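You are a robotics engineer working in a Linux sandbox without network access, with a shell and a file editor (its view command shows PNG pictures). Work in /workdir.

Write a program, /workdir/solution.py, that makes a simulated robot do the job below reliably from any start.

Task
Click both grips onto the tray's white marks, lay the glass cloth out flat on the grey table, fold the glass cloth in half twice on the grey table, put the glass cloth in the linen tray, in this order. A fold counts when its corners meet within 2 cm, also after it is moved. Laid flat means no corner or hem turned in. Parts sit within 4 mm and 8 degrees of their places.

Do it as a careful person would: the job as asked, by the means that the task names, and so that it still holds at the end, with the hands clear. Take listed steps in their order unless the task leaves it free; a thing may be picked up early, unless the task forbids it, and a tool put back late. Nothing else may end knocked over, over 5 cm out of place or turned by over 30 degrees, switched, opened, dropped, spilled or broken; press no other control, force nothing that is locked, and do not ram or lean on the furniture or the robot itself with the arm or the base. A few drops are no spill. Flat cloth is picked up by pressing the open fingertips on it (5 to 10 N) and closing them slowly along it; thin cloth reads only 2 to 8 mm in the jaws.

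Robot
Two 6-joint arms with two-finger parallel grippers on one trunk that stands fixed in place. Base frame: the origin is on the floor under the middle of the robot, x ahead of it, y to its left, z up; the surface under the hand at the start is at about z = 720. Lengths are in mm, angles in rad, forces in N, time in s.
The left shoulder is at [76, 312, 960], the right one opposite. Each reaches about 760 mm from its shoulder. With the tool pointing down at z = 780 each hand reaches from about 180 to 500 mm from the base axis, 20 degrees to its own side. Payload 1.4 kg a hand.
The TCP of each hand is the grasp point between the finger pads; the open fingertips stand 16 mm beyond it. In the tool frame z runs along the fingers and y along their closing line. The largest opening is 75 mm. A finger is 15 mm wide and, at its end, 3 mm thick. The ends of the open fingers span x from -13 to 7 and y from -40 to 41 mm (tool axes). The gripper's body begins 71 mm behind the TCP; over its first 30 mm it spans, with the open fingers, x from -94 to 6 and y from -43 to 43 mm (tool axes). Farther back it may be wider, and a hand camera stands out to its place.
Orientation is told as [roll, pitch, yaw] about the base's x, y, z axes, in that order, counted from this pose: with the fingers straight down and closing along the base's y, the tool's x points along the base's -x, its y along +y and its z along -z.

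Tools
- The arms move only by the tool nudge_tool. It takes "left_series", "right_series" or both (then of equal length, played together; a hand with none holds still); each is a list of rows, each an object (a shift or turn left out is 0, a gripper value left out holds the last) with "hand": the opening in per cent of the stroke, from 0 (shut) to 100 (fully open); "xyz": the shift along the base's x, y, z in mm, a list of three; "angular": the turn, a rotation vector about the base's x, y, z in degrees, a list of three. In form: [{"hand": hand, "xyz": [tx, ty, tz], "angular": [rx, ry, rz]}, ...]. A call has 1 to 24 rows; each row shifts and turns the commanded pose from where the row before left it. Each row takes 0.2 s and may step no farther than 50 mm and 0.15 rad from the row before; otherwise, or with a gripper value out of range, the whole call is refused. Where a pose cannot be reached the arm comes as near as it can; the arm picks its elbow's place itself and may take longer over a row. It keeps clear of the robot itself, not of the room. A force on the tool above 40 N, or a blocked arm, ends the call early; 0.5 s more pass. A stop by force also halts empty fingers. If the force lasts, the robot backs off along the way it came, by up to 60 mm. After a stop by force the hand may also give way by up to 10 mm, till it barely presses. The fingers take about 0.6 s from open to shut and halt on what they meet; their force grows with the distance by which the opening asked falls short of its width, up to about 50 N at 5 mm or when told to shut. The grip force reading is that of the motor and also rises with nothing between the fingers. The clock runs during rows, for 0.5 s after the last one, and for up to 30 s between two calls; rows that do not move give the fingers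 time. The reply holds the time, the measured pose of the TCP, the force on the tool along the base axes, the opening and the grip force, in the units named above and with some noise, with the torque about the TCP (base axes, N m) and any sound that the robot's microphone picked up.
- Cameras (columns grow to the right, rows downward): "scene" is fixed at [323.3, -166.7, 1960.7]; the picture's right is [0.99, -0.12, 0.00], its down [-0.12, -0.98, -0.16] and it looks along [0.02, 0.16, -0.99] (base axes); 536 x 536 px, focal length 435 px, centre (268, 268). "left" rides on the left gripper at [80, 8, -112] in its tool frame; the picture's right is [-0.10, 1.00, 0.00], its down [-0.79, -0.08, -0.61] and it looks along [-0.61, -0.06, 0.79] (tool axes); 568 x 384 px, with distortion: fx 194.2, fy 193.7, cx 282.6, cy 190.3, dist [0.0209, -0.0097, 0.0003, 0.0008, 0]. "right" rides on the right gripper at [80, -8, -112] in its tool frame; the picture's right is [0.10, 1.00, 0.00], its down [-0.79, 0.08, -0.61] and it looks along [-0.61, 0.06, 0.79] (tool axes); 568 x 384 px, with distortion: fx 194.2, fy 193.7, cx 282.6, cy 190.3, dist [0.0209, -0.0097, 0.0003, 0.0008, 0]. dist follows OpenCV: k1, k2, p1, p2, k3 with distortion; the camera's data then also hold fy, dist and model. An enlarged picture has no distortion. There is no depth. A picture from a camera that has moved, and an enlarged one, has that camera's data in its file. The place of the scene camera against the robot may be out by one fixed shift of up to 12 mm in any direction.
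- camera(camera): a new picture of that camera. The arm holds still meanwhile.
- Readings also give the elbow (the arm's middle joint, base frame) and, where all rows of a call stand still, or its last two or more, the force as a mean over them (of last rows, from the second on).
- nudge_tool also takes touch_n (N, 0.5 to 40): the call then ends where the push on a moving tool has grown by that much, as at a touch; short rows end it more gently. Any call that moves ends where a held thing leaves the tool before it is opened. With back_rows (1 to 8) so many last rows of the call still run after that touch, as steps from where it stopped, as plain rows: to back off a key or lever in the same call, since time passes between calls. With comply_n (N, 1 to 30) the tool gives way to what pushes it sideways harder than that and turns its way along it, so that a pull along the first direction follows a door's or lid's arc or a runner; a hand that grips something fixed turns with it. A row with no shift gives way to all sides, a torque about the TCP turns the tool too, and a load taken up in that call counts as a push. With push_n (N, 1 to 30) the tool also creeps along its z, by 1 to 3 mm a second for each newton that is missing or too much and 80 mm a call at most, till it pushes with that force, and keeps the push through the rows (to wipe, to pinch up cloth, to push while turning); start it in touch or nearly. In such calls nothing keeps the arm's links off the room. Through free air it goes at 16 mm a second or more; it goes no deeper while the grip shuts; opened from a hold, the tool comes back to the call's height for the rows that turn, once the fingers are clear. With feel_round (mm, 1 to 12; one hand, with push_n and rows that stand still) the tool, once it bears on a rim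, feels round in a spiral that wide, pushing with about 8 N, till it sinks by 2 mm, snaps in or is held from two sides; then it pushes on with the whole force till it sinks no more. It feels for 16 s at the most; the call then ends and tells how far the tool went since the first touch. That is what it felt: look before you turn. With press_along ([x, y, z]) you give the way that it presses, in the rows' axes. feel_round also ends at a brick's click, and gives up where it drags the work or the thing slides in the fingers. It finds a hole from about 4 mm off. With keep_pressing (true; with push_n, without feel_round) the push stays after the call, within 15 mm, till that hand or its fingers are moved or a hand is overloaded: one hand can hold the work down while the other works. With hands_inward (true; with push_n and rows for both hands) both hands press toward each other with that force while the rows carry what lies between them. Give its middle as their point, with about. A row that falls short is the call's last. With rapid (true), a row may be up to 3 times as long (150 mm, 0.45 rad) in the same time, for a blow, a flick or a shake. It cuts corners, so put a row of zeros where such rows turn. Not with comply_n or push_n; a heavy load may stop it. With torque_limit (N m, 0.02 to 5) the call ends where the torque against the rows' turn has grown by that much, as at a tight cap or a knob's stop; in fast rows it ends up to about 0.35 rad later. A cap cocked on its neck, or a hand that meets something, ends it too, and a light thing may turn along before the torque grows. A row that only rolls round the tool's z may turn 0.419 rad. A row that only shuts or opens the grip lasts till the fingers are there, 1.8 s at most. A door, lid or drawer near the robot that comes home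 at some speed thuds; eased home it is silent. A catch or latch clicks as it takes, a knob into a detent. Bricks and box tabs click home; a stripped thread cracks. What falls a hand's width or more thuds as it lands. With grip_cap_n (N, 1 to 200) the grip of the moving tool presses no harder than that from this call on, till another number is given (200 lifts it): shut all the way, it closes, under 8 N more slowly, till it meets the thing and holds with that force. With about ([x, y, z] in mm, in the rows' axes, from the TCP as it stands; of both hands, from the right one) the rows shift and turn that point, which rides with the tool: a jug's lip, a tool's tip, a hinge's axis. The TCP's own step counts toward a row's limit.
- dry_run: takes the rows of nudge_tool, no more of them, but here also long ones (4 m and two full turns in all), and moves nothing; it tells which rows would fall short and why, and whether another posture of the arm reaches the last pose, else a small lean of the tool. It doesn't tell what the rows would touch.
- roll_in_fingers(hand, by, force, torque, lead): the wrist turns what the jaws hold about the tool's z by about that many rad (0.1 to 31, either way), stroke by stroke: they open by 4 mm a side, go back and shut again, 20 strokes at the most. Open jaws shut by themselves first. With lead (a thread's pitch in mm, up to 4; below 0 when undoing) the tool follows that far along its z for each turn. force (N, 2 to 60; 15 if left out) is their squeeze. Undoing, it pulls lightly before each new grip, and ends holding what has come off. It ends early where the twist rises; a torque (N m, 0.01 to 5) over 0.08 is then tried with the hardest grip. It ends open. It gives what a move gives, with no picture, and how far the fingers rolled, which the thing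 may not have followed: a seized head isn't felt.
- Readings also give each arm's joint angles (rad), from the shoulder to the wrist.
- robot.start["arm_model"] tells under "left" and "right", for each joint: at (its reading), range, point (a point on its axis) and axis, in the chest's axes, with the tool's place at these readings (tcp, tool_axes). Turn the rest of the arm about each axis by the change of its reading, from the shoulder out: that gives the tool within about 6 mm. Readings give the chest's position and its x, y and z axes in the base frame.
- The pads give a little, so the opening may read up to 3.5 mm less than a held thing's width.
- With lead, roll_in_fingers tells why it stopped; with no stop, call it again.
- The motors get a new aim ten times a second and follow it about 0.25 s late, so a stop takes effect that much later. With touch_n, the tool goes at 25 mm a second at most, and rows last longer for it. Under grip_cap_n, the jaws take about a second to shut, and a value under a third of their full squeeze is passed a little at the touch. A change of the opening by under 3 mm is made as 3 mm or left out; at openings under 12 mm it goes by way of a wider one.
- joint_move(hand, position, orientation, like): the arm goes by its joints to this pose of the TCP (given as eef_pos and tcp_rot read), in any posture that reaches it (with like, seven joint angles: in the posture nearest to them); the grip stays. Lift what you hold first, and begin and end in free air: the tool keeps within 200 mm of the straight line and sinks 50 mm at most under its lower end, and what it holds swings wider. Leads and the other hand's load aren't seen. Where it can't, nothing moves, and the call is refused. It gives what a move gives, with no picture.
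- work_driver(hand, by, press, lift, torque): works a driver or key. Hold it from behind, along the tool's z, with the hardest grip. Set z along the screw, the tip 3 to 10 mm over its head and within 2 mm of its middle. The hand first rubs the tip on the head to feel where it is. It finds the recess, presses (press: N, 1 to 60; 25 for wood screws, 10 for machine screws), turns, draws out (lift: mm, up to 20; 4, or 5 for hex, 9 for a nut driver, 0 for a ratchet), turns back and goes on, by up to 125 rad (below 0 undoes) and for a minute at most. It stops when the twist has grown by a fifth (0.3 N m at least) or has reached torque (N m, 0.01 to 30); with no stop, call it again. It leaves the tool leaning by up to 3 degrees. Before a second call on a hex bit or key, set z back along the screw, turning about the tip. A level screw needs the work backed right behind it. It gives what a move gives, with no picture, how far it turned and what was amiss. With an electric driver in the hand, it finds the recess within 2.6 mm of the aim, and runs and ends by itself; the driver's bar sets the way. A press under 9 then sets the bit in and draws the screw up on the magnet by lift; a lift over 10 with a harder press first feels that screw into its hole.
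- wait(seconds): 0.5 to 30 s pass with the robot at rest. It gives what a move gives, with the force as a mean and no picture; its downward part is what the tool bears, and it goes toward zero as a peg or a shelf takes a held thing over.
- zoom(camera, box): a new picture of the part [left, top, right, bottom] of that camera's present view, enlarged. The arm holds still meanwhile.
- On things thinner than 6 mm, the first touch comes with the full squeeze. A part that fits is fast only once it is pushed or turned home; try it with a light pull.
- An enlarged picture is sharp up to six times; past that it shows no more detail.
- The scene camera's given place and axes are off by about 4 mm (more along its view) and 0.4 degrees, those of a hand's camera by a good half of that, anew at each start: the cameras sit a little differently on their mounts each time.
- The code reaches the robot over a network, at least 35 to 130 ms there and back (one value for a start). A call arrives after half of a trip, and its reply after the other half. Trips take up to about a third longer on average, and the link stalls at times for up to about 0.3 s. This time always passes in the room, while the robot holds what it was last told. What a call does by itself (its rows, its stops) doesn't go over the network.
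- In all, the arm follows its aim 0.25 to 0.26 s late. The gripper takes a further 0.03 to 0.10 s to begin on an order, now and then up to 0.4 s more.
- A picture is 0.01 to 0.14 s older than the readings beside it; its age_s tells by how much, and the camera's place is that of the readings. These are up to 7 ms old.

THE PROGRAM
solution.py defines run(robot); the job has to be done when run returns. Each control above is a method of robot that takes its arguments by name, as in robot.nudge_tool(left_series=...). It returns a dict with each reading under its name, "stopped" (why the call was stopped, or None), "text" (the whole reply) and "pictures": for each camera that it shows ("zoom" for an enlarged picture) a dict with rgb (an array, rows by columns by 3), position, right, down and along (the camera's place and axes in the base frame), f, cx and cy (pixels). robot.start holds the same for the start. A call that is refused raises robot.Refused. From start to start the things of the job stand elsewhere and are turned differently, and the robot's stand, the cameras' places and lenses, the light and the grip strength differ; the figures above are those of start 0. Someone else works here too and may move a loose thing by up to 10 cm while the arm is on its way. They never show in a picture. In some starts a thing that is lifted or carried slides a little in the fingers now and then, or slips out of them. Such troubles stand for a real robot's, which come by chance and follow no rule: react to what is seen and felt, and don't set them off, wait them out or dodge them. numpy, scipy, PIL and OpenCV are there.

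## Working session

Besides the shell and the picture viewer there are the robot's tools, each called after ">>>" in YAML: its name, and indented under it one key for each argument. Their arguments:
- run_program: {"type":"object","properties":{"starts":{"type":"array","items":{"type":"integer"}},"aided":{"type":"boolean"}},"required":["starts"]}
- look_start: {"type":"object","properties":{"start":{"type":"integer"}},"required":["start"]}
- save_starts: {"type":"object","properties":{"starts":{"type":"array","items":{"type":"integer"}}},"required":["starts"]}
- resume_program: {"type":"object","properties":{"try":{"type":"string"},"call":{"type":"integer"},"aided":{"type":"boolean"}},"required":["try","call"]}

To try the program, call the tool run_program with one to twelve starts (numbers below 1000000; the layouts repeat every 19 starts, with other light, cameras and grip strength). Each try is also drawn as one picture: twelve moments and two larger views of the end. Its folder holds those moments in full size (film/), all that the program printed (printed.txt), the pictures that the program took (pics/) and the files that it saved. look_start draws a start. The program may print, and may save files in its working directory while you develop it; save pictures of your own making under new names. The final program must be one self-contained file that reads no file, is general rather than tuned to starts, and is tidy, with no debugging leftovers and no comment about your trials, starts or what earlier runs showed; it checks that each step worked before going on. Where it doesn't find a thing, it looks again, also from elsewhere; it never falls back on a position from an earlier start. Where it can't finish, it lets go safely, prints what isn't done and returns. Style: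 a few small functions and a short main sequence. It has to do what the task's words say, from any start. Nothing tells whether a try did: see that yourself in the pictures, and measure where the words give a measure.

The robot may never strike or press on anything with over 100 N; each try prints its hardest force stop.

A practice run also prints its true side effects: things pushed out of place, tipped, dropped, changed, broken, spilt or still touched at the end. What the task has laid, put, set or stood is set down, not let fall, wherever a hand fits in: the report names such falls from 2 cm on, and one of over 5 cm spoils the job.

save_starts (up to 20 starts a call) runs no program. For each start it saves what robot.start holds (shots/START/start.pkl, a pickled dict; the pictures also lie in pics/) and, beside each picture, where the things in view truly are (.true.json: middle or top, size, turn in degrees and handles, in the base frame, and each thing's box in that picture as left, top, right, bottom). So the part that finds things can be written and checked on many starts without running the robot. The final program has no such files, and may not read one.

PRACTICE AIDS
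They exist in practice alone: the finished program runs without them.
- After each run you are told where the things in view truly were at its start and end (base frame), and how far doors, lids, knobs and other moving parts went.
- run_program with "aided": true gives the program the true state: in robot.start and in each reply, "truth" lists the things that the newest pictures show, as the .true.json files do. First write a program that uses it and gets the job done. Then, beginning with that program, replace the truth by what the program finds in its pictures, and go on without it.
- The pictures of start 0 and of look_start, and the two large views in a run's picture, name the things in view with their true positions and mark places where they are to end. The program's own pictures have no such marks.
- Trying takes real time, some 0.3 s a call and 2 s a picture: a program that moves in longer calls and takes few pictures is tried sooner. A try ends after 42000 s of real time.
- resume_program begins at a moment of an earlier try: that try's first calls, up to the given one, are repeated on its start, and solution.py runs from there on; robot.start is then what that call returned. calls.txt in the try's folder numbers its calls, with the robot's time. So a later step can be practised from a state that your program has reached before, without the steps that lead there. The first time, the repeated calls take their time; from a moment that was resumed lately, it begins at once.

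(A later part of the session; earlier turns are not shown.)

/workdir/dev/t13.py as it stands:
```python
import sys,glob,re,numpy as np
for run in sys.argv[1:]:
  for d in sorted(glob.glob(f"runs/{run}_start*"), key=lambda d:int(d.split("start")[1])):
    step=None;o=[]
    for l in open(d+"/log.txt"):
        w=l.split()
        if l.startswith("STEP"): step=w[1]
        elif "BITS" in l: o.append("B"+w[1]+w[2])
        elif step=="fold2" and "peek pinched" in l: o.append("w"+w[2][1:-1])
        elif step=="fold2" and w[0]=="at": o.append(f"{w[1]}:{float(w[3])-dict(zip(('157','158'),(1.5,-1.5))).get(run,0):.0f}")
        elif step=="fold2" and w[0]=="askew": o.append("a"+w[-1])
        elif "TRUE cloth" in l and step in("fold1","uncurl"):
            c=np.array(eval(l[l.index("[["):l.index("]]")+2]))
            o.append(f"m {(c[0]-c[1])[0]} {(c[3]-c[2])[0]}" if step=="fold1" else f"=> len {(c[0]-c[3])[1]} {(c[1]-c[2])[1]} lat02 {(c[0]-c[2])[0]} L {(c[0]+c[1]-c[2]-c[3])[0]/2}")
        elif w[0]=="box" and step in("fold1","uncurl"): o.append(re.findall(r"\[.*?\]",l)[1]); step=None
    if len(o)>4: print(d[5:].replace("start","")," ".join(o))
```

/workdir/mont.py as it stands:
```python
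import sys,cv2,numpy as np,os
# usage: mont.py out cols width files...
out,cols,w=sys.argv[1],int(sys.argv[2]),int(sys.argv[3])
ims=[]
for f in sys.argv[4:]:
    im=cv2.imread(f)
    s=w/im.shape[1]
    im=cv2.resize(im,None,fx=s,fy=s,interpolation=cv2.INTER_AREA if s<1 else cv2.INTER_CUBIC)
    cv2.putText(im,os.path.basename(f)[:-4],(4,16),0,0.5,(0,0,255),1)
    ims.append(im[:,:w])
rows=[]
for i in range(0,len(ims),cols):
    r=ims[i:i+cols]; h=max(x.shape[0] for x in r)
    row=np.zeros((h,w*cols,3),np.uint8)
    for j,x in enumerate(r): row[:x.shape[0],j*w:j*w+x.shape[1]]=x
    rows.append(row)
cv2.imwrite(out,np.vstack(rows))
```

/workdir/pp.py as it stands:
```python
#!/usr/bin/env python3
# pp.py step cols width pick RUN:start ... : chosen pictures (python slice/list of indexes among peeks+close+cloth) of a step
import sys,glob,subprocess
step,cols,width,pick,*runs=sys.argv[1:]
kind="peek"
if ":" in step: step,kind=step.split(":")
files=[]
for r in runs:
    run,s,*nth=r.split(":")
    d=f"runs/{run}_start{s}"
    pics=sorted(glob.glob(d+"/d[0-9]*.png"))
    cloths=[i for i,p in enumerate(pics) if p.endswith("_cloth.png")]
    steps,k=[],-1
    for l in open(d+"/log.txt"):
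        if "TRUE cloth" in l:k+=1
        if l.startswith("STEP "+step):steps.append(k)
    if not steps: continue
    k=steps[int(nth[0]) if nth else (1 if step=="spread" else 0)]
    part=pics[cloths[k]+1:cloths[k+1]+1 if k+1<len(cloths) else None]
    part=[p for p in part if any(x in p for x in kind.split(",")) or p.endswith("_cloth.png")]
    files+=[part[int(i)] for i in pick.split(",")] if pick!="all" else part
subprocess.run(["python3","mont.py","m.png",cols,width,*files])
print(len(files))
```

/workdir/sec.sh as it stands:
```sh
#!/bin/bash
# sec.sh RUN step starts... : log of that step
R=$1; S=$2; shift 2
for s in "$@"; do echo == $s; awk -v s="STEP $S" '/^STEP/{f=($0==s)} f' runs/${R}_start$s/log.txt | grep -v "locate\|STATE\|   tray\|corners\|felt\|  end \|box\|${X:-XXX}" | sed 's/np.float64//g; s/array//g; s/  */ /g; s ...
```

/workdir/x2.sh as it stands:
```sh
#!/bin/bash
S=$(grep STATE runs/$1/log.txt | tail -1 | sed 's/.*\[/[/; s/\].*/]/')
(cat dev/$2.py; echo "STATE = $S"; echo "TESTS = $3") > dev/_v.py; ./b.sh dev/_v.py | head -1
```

>>> run_program:
  starts: [88,89,92,94,95,96,97,98,99,100,101,102]
  aided: true

```text
start 88: the program ran to its end; ended at 455 s after 481 calls; force stops 0; side effects: none; picture: runs/171_start88/film.png
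truly, at the start (base frame, mm): linen tray middle [499.0, 259.0, 740.0], turned -95.0 degrees; tray grip middle [451.0, 283.0, 736.0], turned -95.0 degrees; tray grip middle [547.0, 234.0, 736.0], turned -95.0 degrees; glass cloth middle [539.0, -268.0, 738.0], its own corners [[484.0, -154.0, 721.0], [626.0, -178.0, 721.0], [532.0, -300.0, 743.0], [375.0, -360.0, 722.0]], 30% lying open; grey table top [647.0, -61.0, 720.0], turned -90.0 degrees; linen tray top [499.0, 259.0, 725.0], turned -5.0 degrees
truly, at the end (base frame, mm): linen tray middle [505.0, 263.0, 740.0], turned -93.0 degrees; tray grip middle [342.0, 271.0, 759.0], turned -93.0 degrees; tray grip middle [667.0, 255.0, 759.0], turned -93.0 degrees; glass cloth middle [531.0, 269.0, 728.0], its own corners [[658.0, 341.0, 726.0], [656.0, 332.0, 726.0], [649.0, 339.0, 731.0], [653.0, 342.0, 729.0]], 26% lying open; grey table top [647.0, -61.0, 720.0], turned -90.0 degrees; linen tray top [505.0, 263.0, 725.0], turned -3.0 degrees

start 89: the program ran to its end; ended at 398 s after 449 calls; force stops 0; side effects: none; picture: runs/171_start89/film.png
truly, at the start (base frame, mm): linen tray middle [394.0, 358.0, 740.0], turned -94.0 degrees; tray grip middle [346.0, 382.0, 736.0], turned -94.0 degrees; tray grip middle [443.0, 335.0, 736.0], turned -94.0 degrees; glass cloth middle [439.0, -168.0, 738.0], its own corners [[384.0, -54.0, 721.0], [526.0, -78.0, 721.0], [432.0, -200.0, 743.0], [275.0, -260.0, 722.0]], 30% lying open; grey table top [547.0, 39.0, 720.0], turned -90.0 degrees; linen tray top [394.0, 358.0, 725.0], turned -4.0 degrees
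truly, at the end (base frame, mm): linen tray middle [401.0, 364.0, 740.0], turned -91.0 degrees; tray grip middle [238.0, 368.0, 759.0], turned -91.0 degrees; tray grip middle [564.0, 361.0, 759.0], turned -91.0 degrees; glass cloth middle [431.0, 72.0, 727.0], its own corners [[351.0, 191.0, 723.0], [356.0, 186.0, 721.0], [399.0, 22.0, 724.0], [359.0, 216.0, 721.0]], 28% lying open; grey table top [547.0, 39.0, 720.0], turned -90.0 degrees; linen tray top [401.0, 364.0, 725.0], turned -1.0 degrees
FAILED folding the cloth and putting it in the tray it does not lie flat

start 92: the program ran to its end; ended at 467 s after 480 calls; force stops 0; side effects: none; picture: runs/171_start92/film.png
truly, at the start (base frame, mm): linen tray middle [400.0, 364.0, 740.0], turned -94.0 degrees; tray grip middle [352.0, 388.0, 736.0], turned -94.0 degrees; tray grip middle [448.0, 340.0, 736.0], turned -94.0 degrees; glass cloth middle [439.0, -168.0, 738.0], its own corners [[384.0, -54.0, 721.0], [526.0, -78.0, 721.0], [432.0, -200.0, 743.0], [275.0, -260.0, 722.0]], 30% lying open; grey table top [547.0, 39.0, 720.0], turned -90.0 degrees; linen tray top [400.0, 364.0, 725.0], turned -4.0 degrees
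truly, at the end (base frame, mm): linen tray middle [408.0, 370.0, 740.0], turned -93.0 degrees; tray grip middle [245.0, 377.0, 759.0], turned -92.0 degrees; tray grip middle [571.0, 362.0, 759.0], turned -92.0 degrees; glass cloth middle [442.0, 391.0, 728.0], its own corners [[566.0, 464.0, 728.0], [565.0, 459.0, 726.0], [557.0, 457.0, 732.0], [564.0, 464.0, 729.0]], 26% lying open; grey table top [547.0, 39.0, 720.0], turned -90.0 degrees; linen tray top [408.0, 370.0, 725.0], turned -3.0 degrees

start 94: the program ran to its end; ended at 555 s after 539 calls; force stops 0; side effects: none; picture: runs/171_start94/film.png
truly, at the start (base frame, mm): linen tray middle [442.0, 273.0, 740.0], turned -90.0 degrees; tray grip middle [392.0, 293.0, 736.0], turned -90.0 degrees; tray grip middle [492.0, 253.0, 736.0], turned -90.0 degrees; glass cloth middle [489.0, -268.0, 738.0], its own corners [[434.0, -154.0, 721.0], [576.0, -178.0, 721.0], [482.0, -300.0, 743.0], [325.0, -360.0, 722.0]], 30% lying open; grey table top [597.0, -61.0, 720.0], turned -90.0 degrees; linen tray top [442.0, 273.0, 725.0], turned 0.0 degrees
truly, at the end (base frame, mm): linen tray middle [450.0, 280.0, 740.0], turned -88.0 degrees; tray grip middle [288.0, 274.0, 759.0], turned -88.0 degrees; tray grip middle [613.0, 286.0, 759.0], turned -88.0 degrees; glass cloth middle [464.0, 284.0, 728.0], its own corners [[586.0, 370.0, 726.0], [584.0, 361.0, 726.0], [574.0, 366.0, 734.0], [575.0, 369.0, 733.0]], 26% lying open; grey table top [597.0, -61.0, 720.0], turned -90.0 degrees; linen tray top [450.0, 280.0, 725.0], turned 2.0 degrees

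start 95: the program ran to its end; ended at 648 s after 614 calls; force stops 0; side effects: none; picture: runs/171_start95/film.png
truly, at the start (base frame, mm): linen tray middle [442.0, 261.0, 740.0], turned -90.0 degrees; tray grip middle [393.0, 281.0, 736.0], turned -90.0 degrees; tray grip middle [492.0, 241.0, 736.0], turned -90.0 degrees; glass cloth middle [489.0, -268.0, 738.0], its own corners [[434.0, -154.0, 721.0], [576.0, -178.0, 721.0], [482.0, -300.0, 743.0], [325.0, -360.0, 722.0]], 30% lying open; grey table top [597.0, -61.0, 720.0], turned -90.0 degrees; linen tray top [442.0, 261.0, 725.0], turned 0.0 degrees
truly, at the end (base frame, mm): linen tray middle [451.0, 269.0, 740.0], turned -88.0 degrees; tray grip middle [288.0, 264.0, 759.0], turned -88.0 degrees; tray grip middle [614.0, 273.0, 759.0], turned -88.0 degrees; glass cloth middle [475.0, 282.0, 728.0], its own corners [[597.0, 356.0, 729.0], [597.0, 348.0, 726.0], [589.0, 365.0, 730.0], [592.0, 368.0, 727.0]], 27% lying open; grey table top [597.0, -61.0, 720.0], turned -90.0 degrees; linen tray top [451.0, 269.0, 725.0], turned 2.0 degrees

start 96: the program ran to its end; ended at 538 s after 498 calls; force stops 0; side effects: none; picture: runs/171_start96/film.png
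truly, at the start (base frame, mm): linen tray middle [440.0, 248.0, 740.0], turned -91.0 degrees; tray grip middle [391.0, 270.0, 736.0], turned -91.0 degrees; tray grip middle [490.0, 227.0, 736.0], turned -91.0 degrees; glass cloth middle [489.0, -268.0, 738.0], its own corners [[434.0, -154.0, 721.0], [576.0, -178.0, 721.0], [482.0, -300.0, 743.0], [325.0, -360.0, 722.0]], 30% lying open; grey table top [597.0, -61.0, 720.0], turned -90.0 degrees; linen tray top [440.0, 248.0, 725.0], turned -1.0 degrees
truly, at the end (base frame, mm): linen tray middle [449.0, 253.0, 740.0], turned -90.0 degrees; tray grip middle [286.0, 252.0, 759.0], turned -90.0 degrees; tray grip middle [612.0, 253.0, 759.0], turned -90.0 degrees; glass cloth middle [472.0, 271.0, 728.0], its own corners [[594.0, 350.0, 726.0], [593.0, 335.0, 726.0], [589.0, 347.0, 730.0], [595.0, 349.0, 727.0]], 26% lying open; grey table top [597.0, -61.0, 720.0], turned -90.0 degrees; linen tray top [449.0, 253.0, 725.0], turned 0.0 degrees

start 97: the program ran to its end; ended at 487 s after 495 calls; force stops 0; side effects: none; picture: runs/171_start97/film.png
truly, at the start (base frame, mm): linen tray middle [405.0, 291.0, 740.0], turned -80.0 degrees; tray grip middle [352.0, 303.0, 736.0], turned -80.0 degrees; tray grip middle [457.0, 280.0, 736.0], turned -80.0 degrees; glass cloth middle [439.0, -218.0, 738.0], its own corners [[384.0, -104.0, 721.0], [526.0, -128.0, 721.0], [432.0, -250.0, 743.0], [275.0, -310.0, 722.0]], 30% lying open; grey table top [547.0, -11.0, 720.0], turned -90.0 degrees; linen tray top [405.0, 291.0, 725.0], turned 10.0 degrees
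truly, at the end (base frame, mm): linen tray middle [413.0, 299.0, 740.0], turned -78.0 degrees; tray grip middle [253.0, 264.0, 759.0], turned -78.0 degrees; tray grip middle [572.0, 333.0, 759.0], turned -78.0 degrees; glass cloth middle [429.0, 315.0, 729.0], its own corners [[533.0, 417.0, 727.0], [538.0, 410.0, 726.0], [515.0, 414.0, 733.0], [524.0, 422.0, 730.0]], 27% lying open; grey table top [547.0, -11.0, 720.0], turned -90.0 degrees; linen tray top [413.0, 299.0, 725.0], turned 12.0 degrees

start 98: the program ran to its end; ended at 513 s after 511 calls; force stops 0; side effects: none; picture: runs/171_start98/film.png
truly, at the start (base frame, mm): linen tray middle [454.0, 299.0, 740.0], turned -93.0 degrees; tray grip middle [405.0, 321.0, 736.0], turned -93.0 degrees; tray grip middle [503.0, 276.0, 736.0], turned -93.0 degrees; glass cloth middle [489.0, -218.0, 738.0], its own corners [[434.0, -104.0, 721.0], [576.0, -128.0, 721.0], [482.0, -250.0, 743.0], [325.0, -310.0, 722.0]], 30% lying open; grey table top [597.0, -11.0, 720.0], turned -90.0 degrees; linen tray top [454.0, 299.0, 725.0], turned -3.0 degrees
truly, at the end (base frame, mm): linen tray middle [463.0, 305.0, 740.0], turned -91.0 degrees; tray grip middle [300.0, 309.0, 759.0], turned -92.0 degrees; tray grip middle [626.0, 302.0, 759.0], turned -91.0 degrees; glass cloth middle [473.0, 311.0, 729.0], its own corners [[604.0, 379.0, 734.0], [602.0, 372.0, 727.0], [587.0, 385.0, 732.0], [589.0, 391.0, 729.0]], 27% lying open; grey table top [597.0, -11.0, 720.0], turned -90.0 degrees; linen tray top [463.0, 305.0, 725.0], turned -1.0 degrees

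start 99: the program ran to its end; ended at 622 s after 638 calls; force stops 0; side effects: none; picture: runs/171_start99/film.png
truly, at the start (base frame, mm): linen tray middle [390.0, 259.0, 740.0], turned -89.0 degrees; tray grip middle [339.0, 278.0, 736.0], turned -89.0 degrees; tray grip middle [440.0, 240.0, 736.0], turned -89.0 degrees; glass cloth middle [439.0, -268.0, 738.0], its own corners [[384.0, -154.0, 721.0], [526.0, -178.0, 721.0], [432.0, -300.0, 743.0], [275.0, -360.0, 722.0]], 30% lying open; grey table top [547.0, -61.0, 720.0], turned -90.0 degrees; linen tray top [390.0, 259.0, 725.0], turned 1.0 degrees
truly, at the end (base frame, mm): linen tray middle [398.0, 267.0, 740.0], turned -86.0 degrees; tray grip middle [236.0, 257.0, 759.0], turned -87.0 degrees; tray grip middle [561.0, 278.0, 759.0], turned -86.0 degrees; glass cloth middle [424.0, 284.0, 728.0], its own corners [[540.0, 376.0, 728.0], [540.0, 370.0, 726.0], [530.0, 370.0, 731.0], [533.0, 375.0, 729.0]], 26% lying open; grey table top [547.0, -61.0, 720.0], turned -90.0 degrees; linen tray top [398.0, 267.0, 725.0], turned 4.0 degrees
FAILED putting the tray back in its place the tray would not slide

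start 100: the program ran to its end; ended at 505 s after 512 calls; force stops 0; side effects: none; picture: runs/171_start100/film.png
truly, at the start (base frame, mm): linen tray middle [447.0, 250.0, 740.0], turned -99.0 degrees; tray grip middle [401.0, 278.0, 736.0], turned -99.0 degrees; tray grip middle [493.0, 222.0, 736.0], turned -99.0 degrees; glass cloth middle [489.0, -268.0, 738.0], its own corners [[434.0, -154.0, 721.0], [576.0, -178.0, 721.0], [482.0, -300.0, 743.0], [325.0, -360.0, 722.0]], 30% lying open; grey table top [597.0, -61.0, 720.0], turned -90.0 degrees; linen tray top [447.0, 250.0, 725.0], turned -9.0 degrees
truly, at the end (base frame, mm): linen tray middle [457.0, 257.0, 740.0], turned -97.0 degrees; tray grip middle [295.0, 276.0, 759.0], turned -97.0 degrees; tray grip middle [618.0, 238.0, 759.0], turned -97.0 degrees; glass cloth middle [464.0, 265.0, 728.0], its own corners [[594.0, 332.0, 728.0], [591.0, 327.0, 726.0], [589.0, 326.0, 737.0], [593.0, 329.0, 729.0]], 26% lying open; grey table top [597.0, -61.0, 720.0], turned -90.0 degrees; linen tray top [457.0, 257.0, 725.0], turned -7.0 degrees

start 101: the program ran to its end; ended at 471 s after 503 calls; force stops 0; side effects: none; picture: runs/171_start101/film.png
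truly, at the start (base frame, mm): linen tray middle [392.0, 369.0, 740.0], turned -91.0 degrees; tray grip middle [343.0, 390.0, 736.0], turned -91.0 degrees; tray grip middle [442.0, 348.0, 736.0], turned -91.0 degrees; glass cloth middle [439.0, -168.0, 738.0], its own corners [[384.0, -54.0, 721.0], [526.0, -78.0, 721.0], [432.0, -200.0, 743.0], [275.0, -260.0, 722.0]], 30% lying open; grey table top [547.0, 39.0, 720.0], turned -90.0 degrees; linen tray top [392.0, 369.0, 725.0], turned -1.0 degrees
truly, at the end (base frame, mm): linen tray middle [395.0, 372.0, 740.0], turned -90.0 degrees; tray grip middle [232.0, 372.0, 759.0], turned -89.0 degrees; tray grip middle [558.0, 373.0, 759.0], turned -90.0 degrees; glass cloth middle [408.0, 386.0, 728.0], its own corners [[531.0, 461.0, 727.0], [528.0, 455.0, 726.0], [530.0, 458.0, 732.0], [534.0, 463.0, 729.0]], 26% lying open; grey table top [547.0, 39.0, 720.0], turned -90.0 degrees; linen tray top [395.0, 372.0, 725.0], turned 0.0 degrees

start 102: the program ran to its end; ended at 539 s after 564 calls; force stops 0; side effects: none; picture: runs/171_start102/film.png
truly, at the start (base frame, mm): linen tray middle [392.0, 319.0, 740.0], turned -91.0 degrees; tray grip middle [343.0, 340.0, 736.0], turned -91.0 degrees; tray grip middle [442.0, 298.0, 736.0], turned -91.0 degrees; glass cloth middle [439.0, -218.0, 738.0], its own corners [[384.0, -104.0, 721.0], [526.0, -128.0, 721.0], [432.0, -250.0, 743.0], [275.0, -310.0, 722.0]], 30% lying open; grey table top [547.0, -11.0, 720.0], turned -90.0 degrees; linen tray top [392.0, 319.0, 725.0], turned -1.0 degrees
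truly, at the end (base frame, mm): linen tray middle [399.0, 326.0, 740.0], turned -89.0 degrees; tray grip middle [236.0, 324.0, 759.0], turned -89.0 degrees; tray grip middle [562.0, 328.0, 759.0], turned -90.0 degrees; glass cloth middle [413.0, 335.0, 729.0], its own corners [[532.0, 423.0, 727.0], [534.0, 409.0, 726.0], [519.0, 419.0, 732.0], [525.0, 422.0, 729.0]], 26% lying open; grey table top [547.0, -11.0, 720.0], turned -90.0 degrees; linen tray top [399.0, 326.0, 725.0], turned 1.0 degrees
```

```bash
cd /workdir && ls runs/171_start88 | grep -v "^d[0-9]"; cat runs/171_start88/printed.txt | head; for s in 88 89 92 94 95 96 97 98 99 100 101 102; do echo -n "$s: "; grep "TRUE cloth" runs/171_start$s/log.txt | tail -1 | sed 's/.*13://'; grep -h "^STEP\|Looking\|SEARCH" runs/171_start$s/log.txt | cut -c1-70 | tr '\n' ' ' | sed 's/STEP //g'; echo; done; grep -h "note:" runs/171_start*/log.txt | sed 's/[0-9.]\+/N/g' | sort | uniq -c | sort -rn | cut -c1-200; W=200 ./sec.sh 171 home 99;  W=200 ./sec.sh 171 fold2 89; python3 dev/t13.py 171
```

```text
calls.txt
film
film.png
log.txt
pics
printed.txt
solution.py
88:  [ 9.2 11.1  5.4  5.9 10.5 10.9] {}
spread spread fold1 fold2 uncurl slide stow home 
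89:  [  7.3 169.6 198.1  26.3 175.7  30.1] {}
spread spread fold1 fold2 spread Looking again: no two corners lie open. home 
92:  [ 5.5 10.2 10.3  2.2 12.1  5.9] {}
spread spread fold1 fold2 uncurl slide stow home 
94:  [ 9.2 13.7  3.3 13.1 15.  13.9] {}
spread spread fold1 fold2 unroll uncurl slide stow home 
95:  [ 8.5 19.2  5.2 13.2 12.1 20.6] {}
spread spread spread fold1 fold2 uncurl slide stow home 
96:  [15.  13.3  7.   1.7  7.1 14.2] {}
spread spread fold1 fold2 uncurl slide stow home 
97:  [ 8.7 24.4 12.4 10.7 19.2 18.9] {}
spread spread fold1 fold2 unroll uncurl slide stow home 
98:  [10.1 20.5  7.  19.8 18.1 23.1] {}
spread spread fold1 fold2 uncurl slide stow home 
99:  [ 6.3 11.2  6.2  7.1 12.   9.1] {}
spread spread fold1 fold2 uncurl slide stow home 
100:  [ 6.2 11.2  9.4  3.3 11.9  4.1] {}
spread spread fold1 fold2 uncurl slide stow home 
101:  [ 6.8  7.   7.1  4.1  5.9 10.4] {}
spread spread fold1 fold2 uncurl slide stow home 
102:  [14.2 19.   7.3  7.3 14.5 16.1] {}
spread spread fold1 fold2 uncurl slide stow home 
     24    note: N ['heard: snap']
      1    note: N ['stopped in row N (right hand): the held thing left the tool; the commanded pose is now the measured one']
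      1    note: N ['stopped in row N (left hand): the held thing left the tool; the commanded pose is now the measured one']
      1    note: N ['left hand out of reach, approached as far as the arm can: row N (row N: joint N at its end (N is at the shoulder); short by N mm and N rad)']
== 99
STEP home
Not done: putting the tray back in its place (the tray would not slide).
 T [[540, 376, 728], [540, 370, 726], [530, 370, 731], [533, 375, 729]] 0.26 740.0  [ 6.3 11.2 6.2 7.1 12. 9.1] {}
== 89
STEP fold2
 peek pressed [[437, -280, 737]] c0 [352 187 723] 0-3 [ -3 492 1] 1-2 [-17 495 0] 0-1 [-5 5 2] 3-2 [-19 8 1]
 peek gathered [[437, -273, 738]] c0 [351 179 723] 0-3 [ -8 490 0] 1-2 [-23 495 0] 0-1 [-5 4 2] 3-2 [-20 9 2]
 shut [([1.4, 3.8, 2.6])]
 peek pinched [10.8] [[435, -278, 753]] c0 [351 171 723] 0-3 [-11 490 2] 1-2 [-24 491 0] 0-1 [-5 5 2] 3-2 [-18 6 0]
 lower -6.4
 holding right [417.6 106.4 793.5] 0 5
 at -76 excess 16.5
 lower 1.1
 holding right [418.9 129.5 793.5] 7 0
 at -53 excess 4.5
 lower -4.6
 holding right [414.3 135.8 793.5] 7 0
 at -47 excess 17.5
 lower -0.9
 holding right [413.7 160.3 793.5] 7 10
 at -22 excess 13.5
 holding right [413.8 179.2 793.5] 7 15
 at -3 excess -16.5
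 holding right [414. 196.2 751.5] 14 10
 askew 0.0
 holding right [414. 202.2 768.5] 14 10
 holding right [414. 202.2 806.5] 14 15
 T [[351, 191, 723], [356, 186, 721], [399, 22, 724], [359, 216, 721]] 0.28 754.0  [ 7.3 169.6 198.1 26.3 175.7 30.1] {}
171_88 m -11 -8 [503.2 154. ] w4.0 -76:6 -68:2 a-13.8 a-1.9 => len 3 1 lat02 -9 L -0.5 [252.5 158.2]
171_89 m -5 -19 [509.6 154.5] w10.8 -76:16 -53:4 -47:18 -22:14 -3:-16 a0.0
171_92 m -9 -8 [500.2 158. ] w4.4 -76:8 -64:2 a3.4 => len 1 0 lat02 -9 L -1.0 [251. 155.]
171_94 m -10 -7 [499.1 156.1] w3.8 -76:8 -64:4 a-1.8 => len 8 1 lat02 -10 L -2.0 [252.9 157.3]
171_95 m -8 -9 [505.7 156.5] w5.0 -76:10 -61:2 a-3.9 => len 5 2 lat02 2 L 8.5 [250.6 171. ]
171_96 m -13 -9 [500.9 152. ] w4.0 -76:8 -65:4 -59:4 a-9.6 a-5.3 a-3.6 => len -5 -7 lat02 -9 L 1.5 [249.5 163.2]
171_97 m -11 -5 [497. 156.] w4.2 -76:6 -68:2 a-5.3 a-0.2 => len 2 14 lat02 -9 L 0.0 [249.6 170.1]
171_98 m -9 -10 [496.1 157.6] w4.2 -76:8 -66:2 a2.2 => len 14 7 lat02 -2 L 5.0 [248.5 169.6]
171_99 m -9 -9 [499.2 155.2] w3.7 -76:6 -68:2 a-16.0 a-3.6 => len 1 1 lat02 -10 L -2.5 [252.9 157.7]
171_100 m -6 -8 [498.5 158.5] w4.2 -76:16 -54:2 a-10.1 a-0.3 => len -1 -4 lat02 -11 L -5.0 [253.3 156.3]
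171_101 m -8 -9 [503.1 160.2] w4.1 -76:6 -68:4 -62:4 -56:-2 a-1.6 => len -8 -9 lat02 -7 L -1.0 [252.  158.4]
171_102 m -15 -10 [496.1 155.8] w4.0 -76:12 -60:-2 a5.5 a-2.5 => len 2 11 lat02 -8 L 2.0 [250.4 156.7]
```

```bash
cd /workdir && sed -n '/STEP home/,$p' runs/171_start99/log.txt | cut -c1-200; grep -m1 "   tray" runs/171_start99/log.txt; sed -n '/STEP fold1/,/STEP fold2/p' runs/171_start89/log.txt | cut -c1-220;  sed -n '/STEP fold2/,$p' runs/171_start89/log.txt | head -16| cut -c1-220; ./pp.py fold2 4 400 all 171:89
```

```text
STEP home
   tray [627.7 275.2] 1.96 [([638.0, 295.0, 740.0], 2.0)]
   locate#83 left chg [ 0.1 -0.9  4. ] [-0.3 -0.3 -1.1] err [-15.5 -23.1  -8.8] [-1.4  3.5 -1.3] sd [1.  0.9 2. ] [0.5 0.2 0.3] fit 307 / 840 chi 3.9
   tray [412.1 256.2] 6.53 [([420.0, 276.0, 740.0], 7.0)]
   locate#84 left chg [ 1.7  0.5 -0.1] [ 0.1 -0.6  0.3] err [-14.5 -25.1  -3.3] [-2.   3.1 -2.3] sd [1.3 0.6 1.5] [0.4 0.3 0.3] fit 317 / 828 chi 0.8
   tray [391.7 248.1] 3.41 [([400.0, 268.0, 740.0], 4.0)]
   locate#85 left chg [-0.8  0.2 -0.3] [ 0.1 -0.1  0.1] err [-12.7 -24.8  -3.2] [-1.9  2.4 -2. ] sd [1.2 0.6 1.5] [0.4 0.2 0.3] fit 318 / 819 chi 0.5
   tray [390.7 247.4] 3.6 [([399.0, 267.0, 740.0], 4.0)]
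   locate#86 left chg [-0.1  0.4  0.1] [ 0.1 -0.1  0.2] err [-13.5 -24.5  -3.4] [-1.8  2.3 -1.9] sd [1.2 0.6 1.5] [0.4 0.2 0.3] fit 323 / 826 chi 0.4
   tray [390.6 247.6] 3.62 [([399.0, 267.0, 740.0], 4.0)]
   locate#87 left chg [-0.5 -0.2 -0.1] [-0.1 -0.1  0.1] err [-13.7 -24.1  -3.4] [-1.7  2.2 -1.7] sd [1.1 0.6 1.5] [0.4 0.2 0.3] fit 322 / 824 chi 0.3
Not done: putting the tray back in its place (the tray would not slide).
   TRUE cloth [[540, 376, 728], [540, 370, 726], [530, 370, 731], [533, 375, 729]] 0.26 740.0 01,12,23,30,02,13: [ 6.3 11.2  6.2  7.1 12.   9.1] {}
   tray [381.5 239.3] 0.69 [([390.0, 259.0, 740.0], 1.0)]
STEP fold1
      end [-15 -14 -13 -13 -12 -10 -10  -7  -5  -5  -4  -4  -4]
      end [-8 -7 -5 -2 -1 -4 -5 -5 -3 -2 -3  0 -2]
   locate#38 left chg [2.  4.8 0.9] [ 0.8 -0.6  0.1] err [-0.4  4.2  1.9] [ 1.5 -2.  -1.3] sd [0.6 0.8 0.6] [0.4 0.2 0.2] fit 766 / 860 chi 3.0
   locate#39 right chg [11.4  9.9  2.8] [ 1. -2.  1.] err [-19.8  -2.   -2.2] [ 0.4  2.4 -6.3] sd [0.8 0.9 0.8] [0.4 0.3 0.2] fit 764 / 1007 chi 10.8
   locate#40 left chg [-0.8  1.7  1.1] [ 0.2 -0.1 -0.1] err [2.2 8.9 2.4] [ 2.2 -2.6 -1.2] sd [0.4 0.4 0.4] [0.3 0.1 0.1] fit 700 / 837 chi 2.3
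   locate#41 right chg [1.7 0.7 0.8] [ 0.2 -0.1 -0. ] err [-8.   7.9  0.2] [ 1.3  0.4 -5.3] sd [0.5 0.6 0.5] [0.5 0.3 0.2] fit 509 / 908 chi 0.9
      felt [(np.float64(-1.7), np.float64(0.08))] [14.1] [array([-1. , -0.4,  0.2])]
   peek pressed [[447, 191, 737]] c0 [280 191 721] 0-3 [-24 489  -1] 1-2 [-21 484   1] 0-1 [-334   -7   -1] 3-2 [-331  -12    1]
   peek gathered [[442, 190, 737]] c0 [291 196 721] 0-3 [-13 494  -1] 1-2 [-44 493   0] 0-1 [-301  -12    0] 3-2 [-332  -13    1]
      shut [array([-1.1, -0.8,  1.8])]
   peek pinched [2.4] [[446, 189, 758]] c0 [300 197 721] 0-3 [ -3 494  -1] 1-2 [-44 493   0] 0-1 [-292  -11    0] 3-2 [-333  -12    1]
      lopsided left 62.2 -51.8
      felt [(np.float64(-1.3), np.float64(-0.06))] [13.1] [array([-1.3,  2.3,  0.1])]
   peek pressed [[466, -261, 737]] c0 [300 197 721] 0-3 [ -3 494  -1] 1-2 [-44 493   0] 0-1 [-292  -11    0] 3-2 [-333  -12    1]
   peek gathered [[471, -260, 736]] c0 [301 193 721] 0-3 [-21 495  -1] 1-2 [-29 496   0] 0-1 [-293  -10    0] 3-2 [-301   -9    1]
      shut [array([2.3, 0.1, 4. ])]
   peek pinched [2.8] [[465, -262, 757]] c0 [301 192 721] 0-3 [-23 494  -1] 1-2 [ -4 496   0] 0-1 [-295   -5    0] 3-2 [-276   -3    1]
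      lopsided right 54.2 -46.5
   peek hang [[265, 183, 906], [266, -275, 919]] c0 [256 183 737] 0-3 [ 11 487 -16] 1-2 [  9 493 -33] 0-1 [-15   6   1] 3-2 [-17  12 -16]
   peek touch [[345, 184, 868], [345, -275, 881]] c0 [290 181 721] 0-3 [-23 489  -1] 1-2 [-32 493 -15] 0-1 [-7  5  0] 3-2 [-16   9 -14]
   tray [624.2 384.6] 1.54 [([626.0, 374.0, 740.0], 2.0)]
   TRUE cloth [[352, 187, 723], [357, 182, 721], [374, -313, 721], [355, -305, 722]] 0.51 741.0 01,12,23,30,02,13: [  7.3 495.3  20.6 492.  500.5 487. ] {}
STATE 306.8 {'state': [-0.00721, 0.00032, -0.00382, -0.01699, 0.05054, -0.03256, 0.00614, 0.01968, -0.0321, 0.00209, -0.02674, 0.10062, -9.66637, 1.20741, 1.06794, -1.07601, 0.93395, -0.63271, 0.42945, 2.35388, 0.25426]}
   box [438.9 -55.6 722. ] [509.6 154.5] -0.5 folds 1 edge 549.1436421346357
STEP fold2
STEP fold2
      end [-39 -13 -13 -14 -16 -22 -18 -14 -14   8]
   locate#53 right chg [-1.5  1.8 -4.3] [-0.4  0.3 -0.4] err [-1.7 12.6  1.9] [ 2.9 -0.5 -4.9] sd [0.7 0.8 1.1] [0.3 0.3 0.1] fit 877 / 1309 chi 6.0
   locate#54 right chg [2.2 1.6 0.5] [ 0.2 -0.4  0.1] err [-3.6 14.4 -3. ] [ 2.5 -0.2 -5.2] sd [0.4 0.4 0.8] [0.3 0.4 0.2] fit 834 / 1226 chi 1.5
      felt [(np.float64(4.3), np.float64(0.65))] [12.5] [array([-0.4,  1.2, -0.4])]
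      felt [(np.float64(1.0), np.float64(0.11))] [17.1] [array([ 0.8, -0. , -0.2])]
   peek pressed [[437, -280, 737]] c0 [352 187 723] 0-3 [ -3 492   1] 1-2 [-17 495   0] 0-1 [-5  5  2] 3-2 [-19   8   1]
   peek gathered [[437, -273, 738]] c0 [351 179 723] 0-3 [ -8 490   0] 1-2 [-23 495   0] 0-1 [-5  4  2] 3-2 [-20   9   2]
      shut [array([1.4, 3.8, 2.6])]
   peek pinched [10.8] [[435, -278, 753]] c0 [351 171 723] 0-3 [-11 490   2] 1-2 [-24 491   0] 0-1 [-5  5  2] 3-2 [-18   6   0]
      end [-29 -19 -16 -15 -15 -16 -18 -18 -17 -17]
   locate#58 right chg [ -3.5 -19.5   0.3] [-4.5  0.7 -2.6] err [-12.7  22.9   0.4] [ 4.2 -0.4 -5.3] sd [2.7 2.1 2.7] [0.4 0.6 0.6] fit 157 / 375 chi 7.1
   lower -6.4
      holding right [417.6 106.4 793.5] 0 5
      end [ 50  50 -21  -7  18]
   at -76 excess 16.5
4
```

View /workdir/m.png

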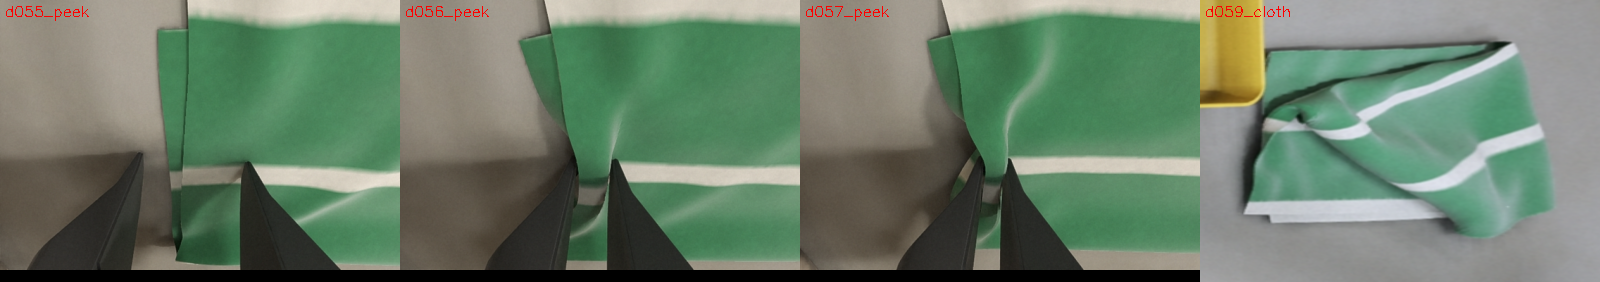

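```bash
cd /workdir && ls runs/171_start89/pics | wc -l; ls runs/171_start89/pics | grep zoom | grep png | tr '\n' ' '; grep -n "zoom" runs/171_start89/calls.txt | grep scene | tr '\n' ';' | cut -c1-3000; for r in runs/171_start* runs/165_start*; do echo -n "$r "; grep -B1 "   edges" $r/log.txt | tr '\n' ' ' | cut -c1-200; echo; done
```

```text
318
003_zoom.png 004_zoom.png 005_zoom.png 006_zoom.png 025_zoom.png 026_zoom.png 027_zoom.png 079_zoom.png 080_zoom.png 102_zoom.png 103_zoom.png 104_zoom.png 139_zoom.png 140_zoom.png 141_zoom.png 142_zoom.png 143_zoom.png 167_zoom.png 168_zoom.png 186_zoom.png 187_zoom.png 188_zoom.png 189_zoom.png 190_zoom.png 191_zoom.png 204_zoom.png 209_zoom.png 210_zoom.png 211_zoom.png 212_zoom.png 227_zoom.png 232_zoom.png 237_zoom.png 256_zoom.png 260_zoom.png 265_zoom.png 276_zoom.png 281_zoom.png 282_zoom.png 285_zoom.png 286_zoom.png 294_zoom.png 295_zoom.png 301_zoom.png 302_zoom.png 303_zoom.png 304_zoom.png 305_zoom.png 306_zoom.png 326_zoom.png 330_zoom.png 335_zoom.png 350_zoom.png 354_zoom.png 360_zoom.png 364_zoom.png 365_zoom.png 368_zoom.png 369_zoom.png 377_zoom.png 378_zoom.png 379_zoom.png 380_zoom.png 381_zoom.png 394_zoom.png 398_zoom.png 404_zoom.png 406_zoom.png 407_zoom.png 415_zoom.png 421_zoom.png 425_zoom.png 430_zoom.png 434_zoom.png 442_zoom.png 443_zoom.png 444_zoom.png 445_zoom.png 451_zoom.png 452_zoom.png 470_zoom.png 471_zoom.png 486_zoom.png 487_zoom.png 488_zoom.png 489_zoom.png runs/171_start100    tray [407.3 250.5] -7.98 [([397.0, 250.0, 740.0], -8.0)]    edges 421.94029456951665 [(207.0, 414.0)] 

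runs/171_start101    tray [411.9 384.5] 1.32 [([413.0, 377.0, 740.0], 1.0)]    edges 533.629729098418 [(157.0, 514.0)] 

runs/171_start102    tray [401.4 328.2] 2.88 [([404.0, 327.0, 740.0], 3.0)]    edges 471.4597699617269 [(157.0, 464.0)] 

runs/171_start88    tray [399.2 255.9] -3.93 [([396.0, 259.0, 740.0], -4.0)]    edges 420.05583878002903 [(257.0, 414.0)] 

runs/171_start89    tray [398.5 367.9] -2.87 [([398.0, 357.0, 740.0], -3.0)]    edges 549.1436421346357 [(157.0, 514.0)] 

runs/171_start92    tray [401.  377.5] -4.78 [([403.0, 366.0, 740.0], -4.0)]    edges 531.7834012898512 [(157.0, 514.0)] 

runs/171_start94    tray [394.5 274.9] 2.73 [([397.0, 278.0, 740.0], 3.0)]    edges 419.10343354682385 [(207.0, 414.0)] 

runs/171_start95    tray [394.6 247.4] 0.38 [([407.0, 261.0, 740.0], 1.0)]    edges 409.7174247332396 [(207.0, 414.0)] 

runs/171_start96    tray [404.5 241.3] 0.44 [([401.0, 250.0, 740.0], 0.0)]    edges 413.68721267271894 [(207.0, 414.0)] 

runs/171_start97    tray [413.6 282.5] 10.44 [([404.0, 291.0, 740.0], 10.0)]    edges 464.7652648101232 [(157.0, 464.0)] 

runs/171_start98    tray [408.8 295.9] -0.65 [([406.0, 303.0, 740.0], -1.0)]    edges 464.3418403109364 [(207.0, 464.0)] 

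runs/171_start99    tray [401.8 237.5] 0.08 [([410.0, 257.0, 740.0], 0.0)]    edges 402.5820918314514 [(157.0, 414.0)] 

runs/165_start82    tray [405.5 365. ] 0.31 [([408.0, 371.0, 740.0], 0.0)]    edges 516.2511103680803 [(157.0, 514.0)] 

runs/165_start83    tray [391.3 315.9] -1.05 [([402.0, 317.0, 740.0], -1.0)]    edges 472.9182908979806 [(157.0, 464.0)] 

runs/165_start84    tray [410.7 258.5] 5.88 [([410.0, 257.0, 740.0], 6.0)]    edges 422.6997074393408 [(207.0, 414.0)] 

runs/165_start85    tray [398.4 227.5] -0.24 [([393.0, 223.0, 740.0], 0.0)]    edges 378.33323332467535 [(257.0, 364.0)] 

runs/165_start86    tray [401.2 359.7] -2.29 [([408.0, 353.0, 740.0], -2.0)]    edges 528.5646387205152 [(157.0, 514.0)] 

runs/165_start87    tray [398.1 298.2] 4.53 [([403.0, 296.0, 740.0], 4.0)]    edges 474.6353739040609 [(157.0, 464.0)] 

runs/165_start88    tray [394.3 254.1] -4.51 [([392.0, 257.0, 740.0], -4.0)]    edges 420.67543858921 [(257.0, 414.0)] 

runs/165_start89    tray [395.4 367.4] -3.2 [([395.0, 357.0, 740.0], -3.0)]    edges 548.3100780951545 [(157.0, 514.0)] 

runs/165_start90    tray [400.9 244.8] 7.53 [([411.0, 240.0, 740.0], 8.0)]    edges 426.8731759245067 [(207.0, 414.0)] 

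runs/165_start91    tray [407.1 259.7] 3.52 [([407.0, 260.0, 740.0], 3.0)]    edges 423.4975797388598 [(207.0, 414.0)] 

runs/165_start92    tray [404.2 379.3] -3.43 [([406.0, 368.0, 740.0], -3.0)]    edges 532.0312741419887 [(157.0, 514.0)] 

runs/165_start93    tray [388.9 393.6] 5.19 [([391.0, 392.0, 740.0], 5.0)]    edges 524.4059055744796 [(157.0, 514.0)] 
```

```bash
cd /workdir && P=runs/171_start89/pics; python3 mont.py m.png 4 400 $P/143_zoom.png $P/380_zoom.png $P/381_zoom.png $P/406_zoom.png $P/407_zoom.png $P/415_zoom.png $P/421_zoom.png $P/305_zoom.png
```

```text
(no output)
```

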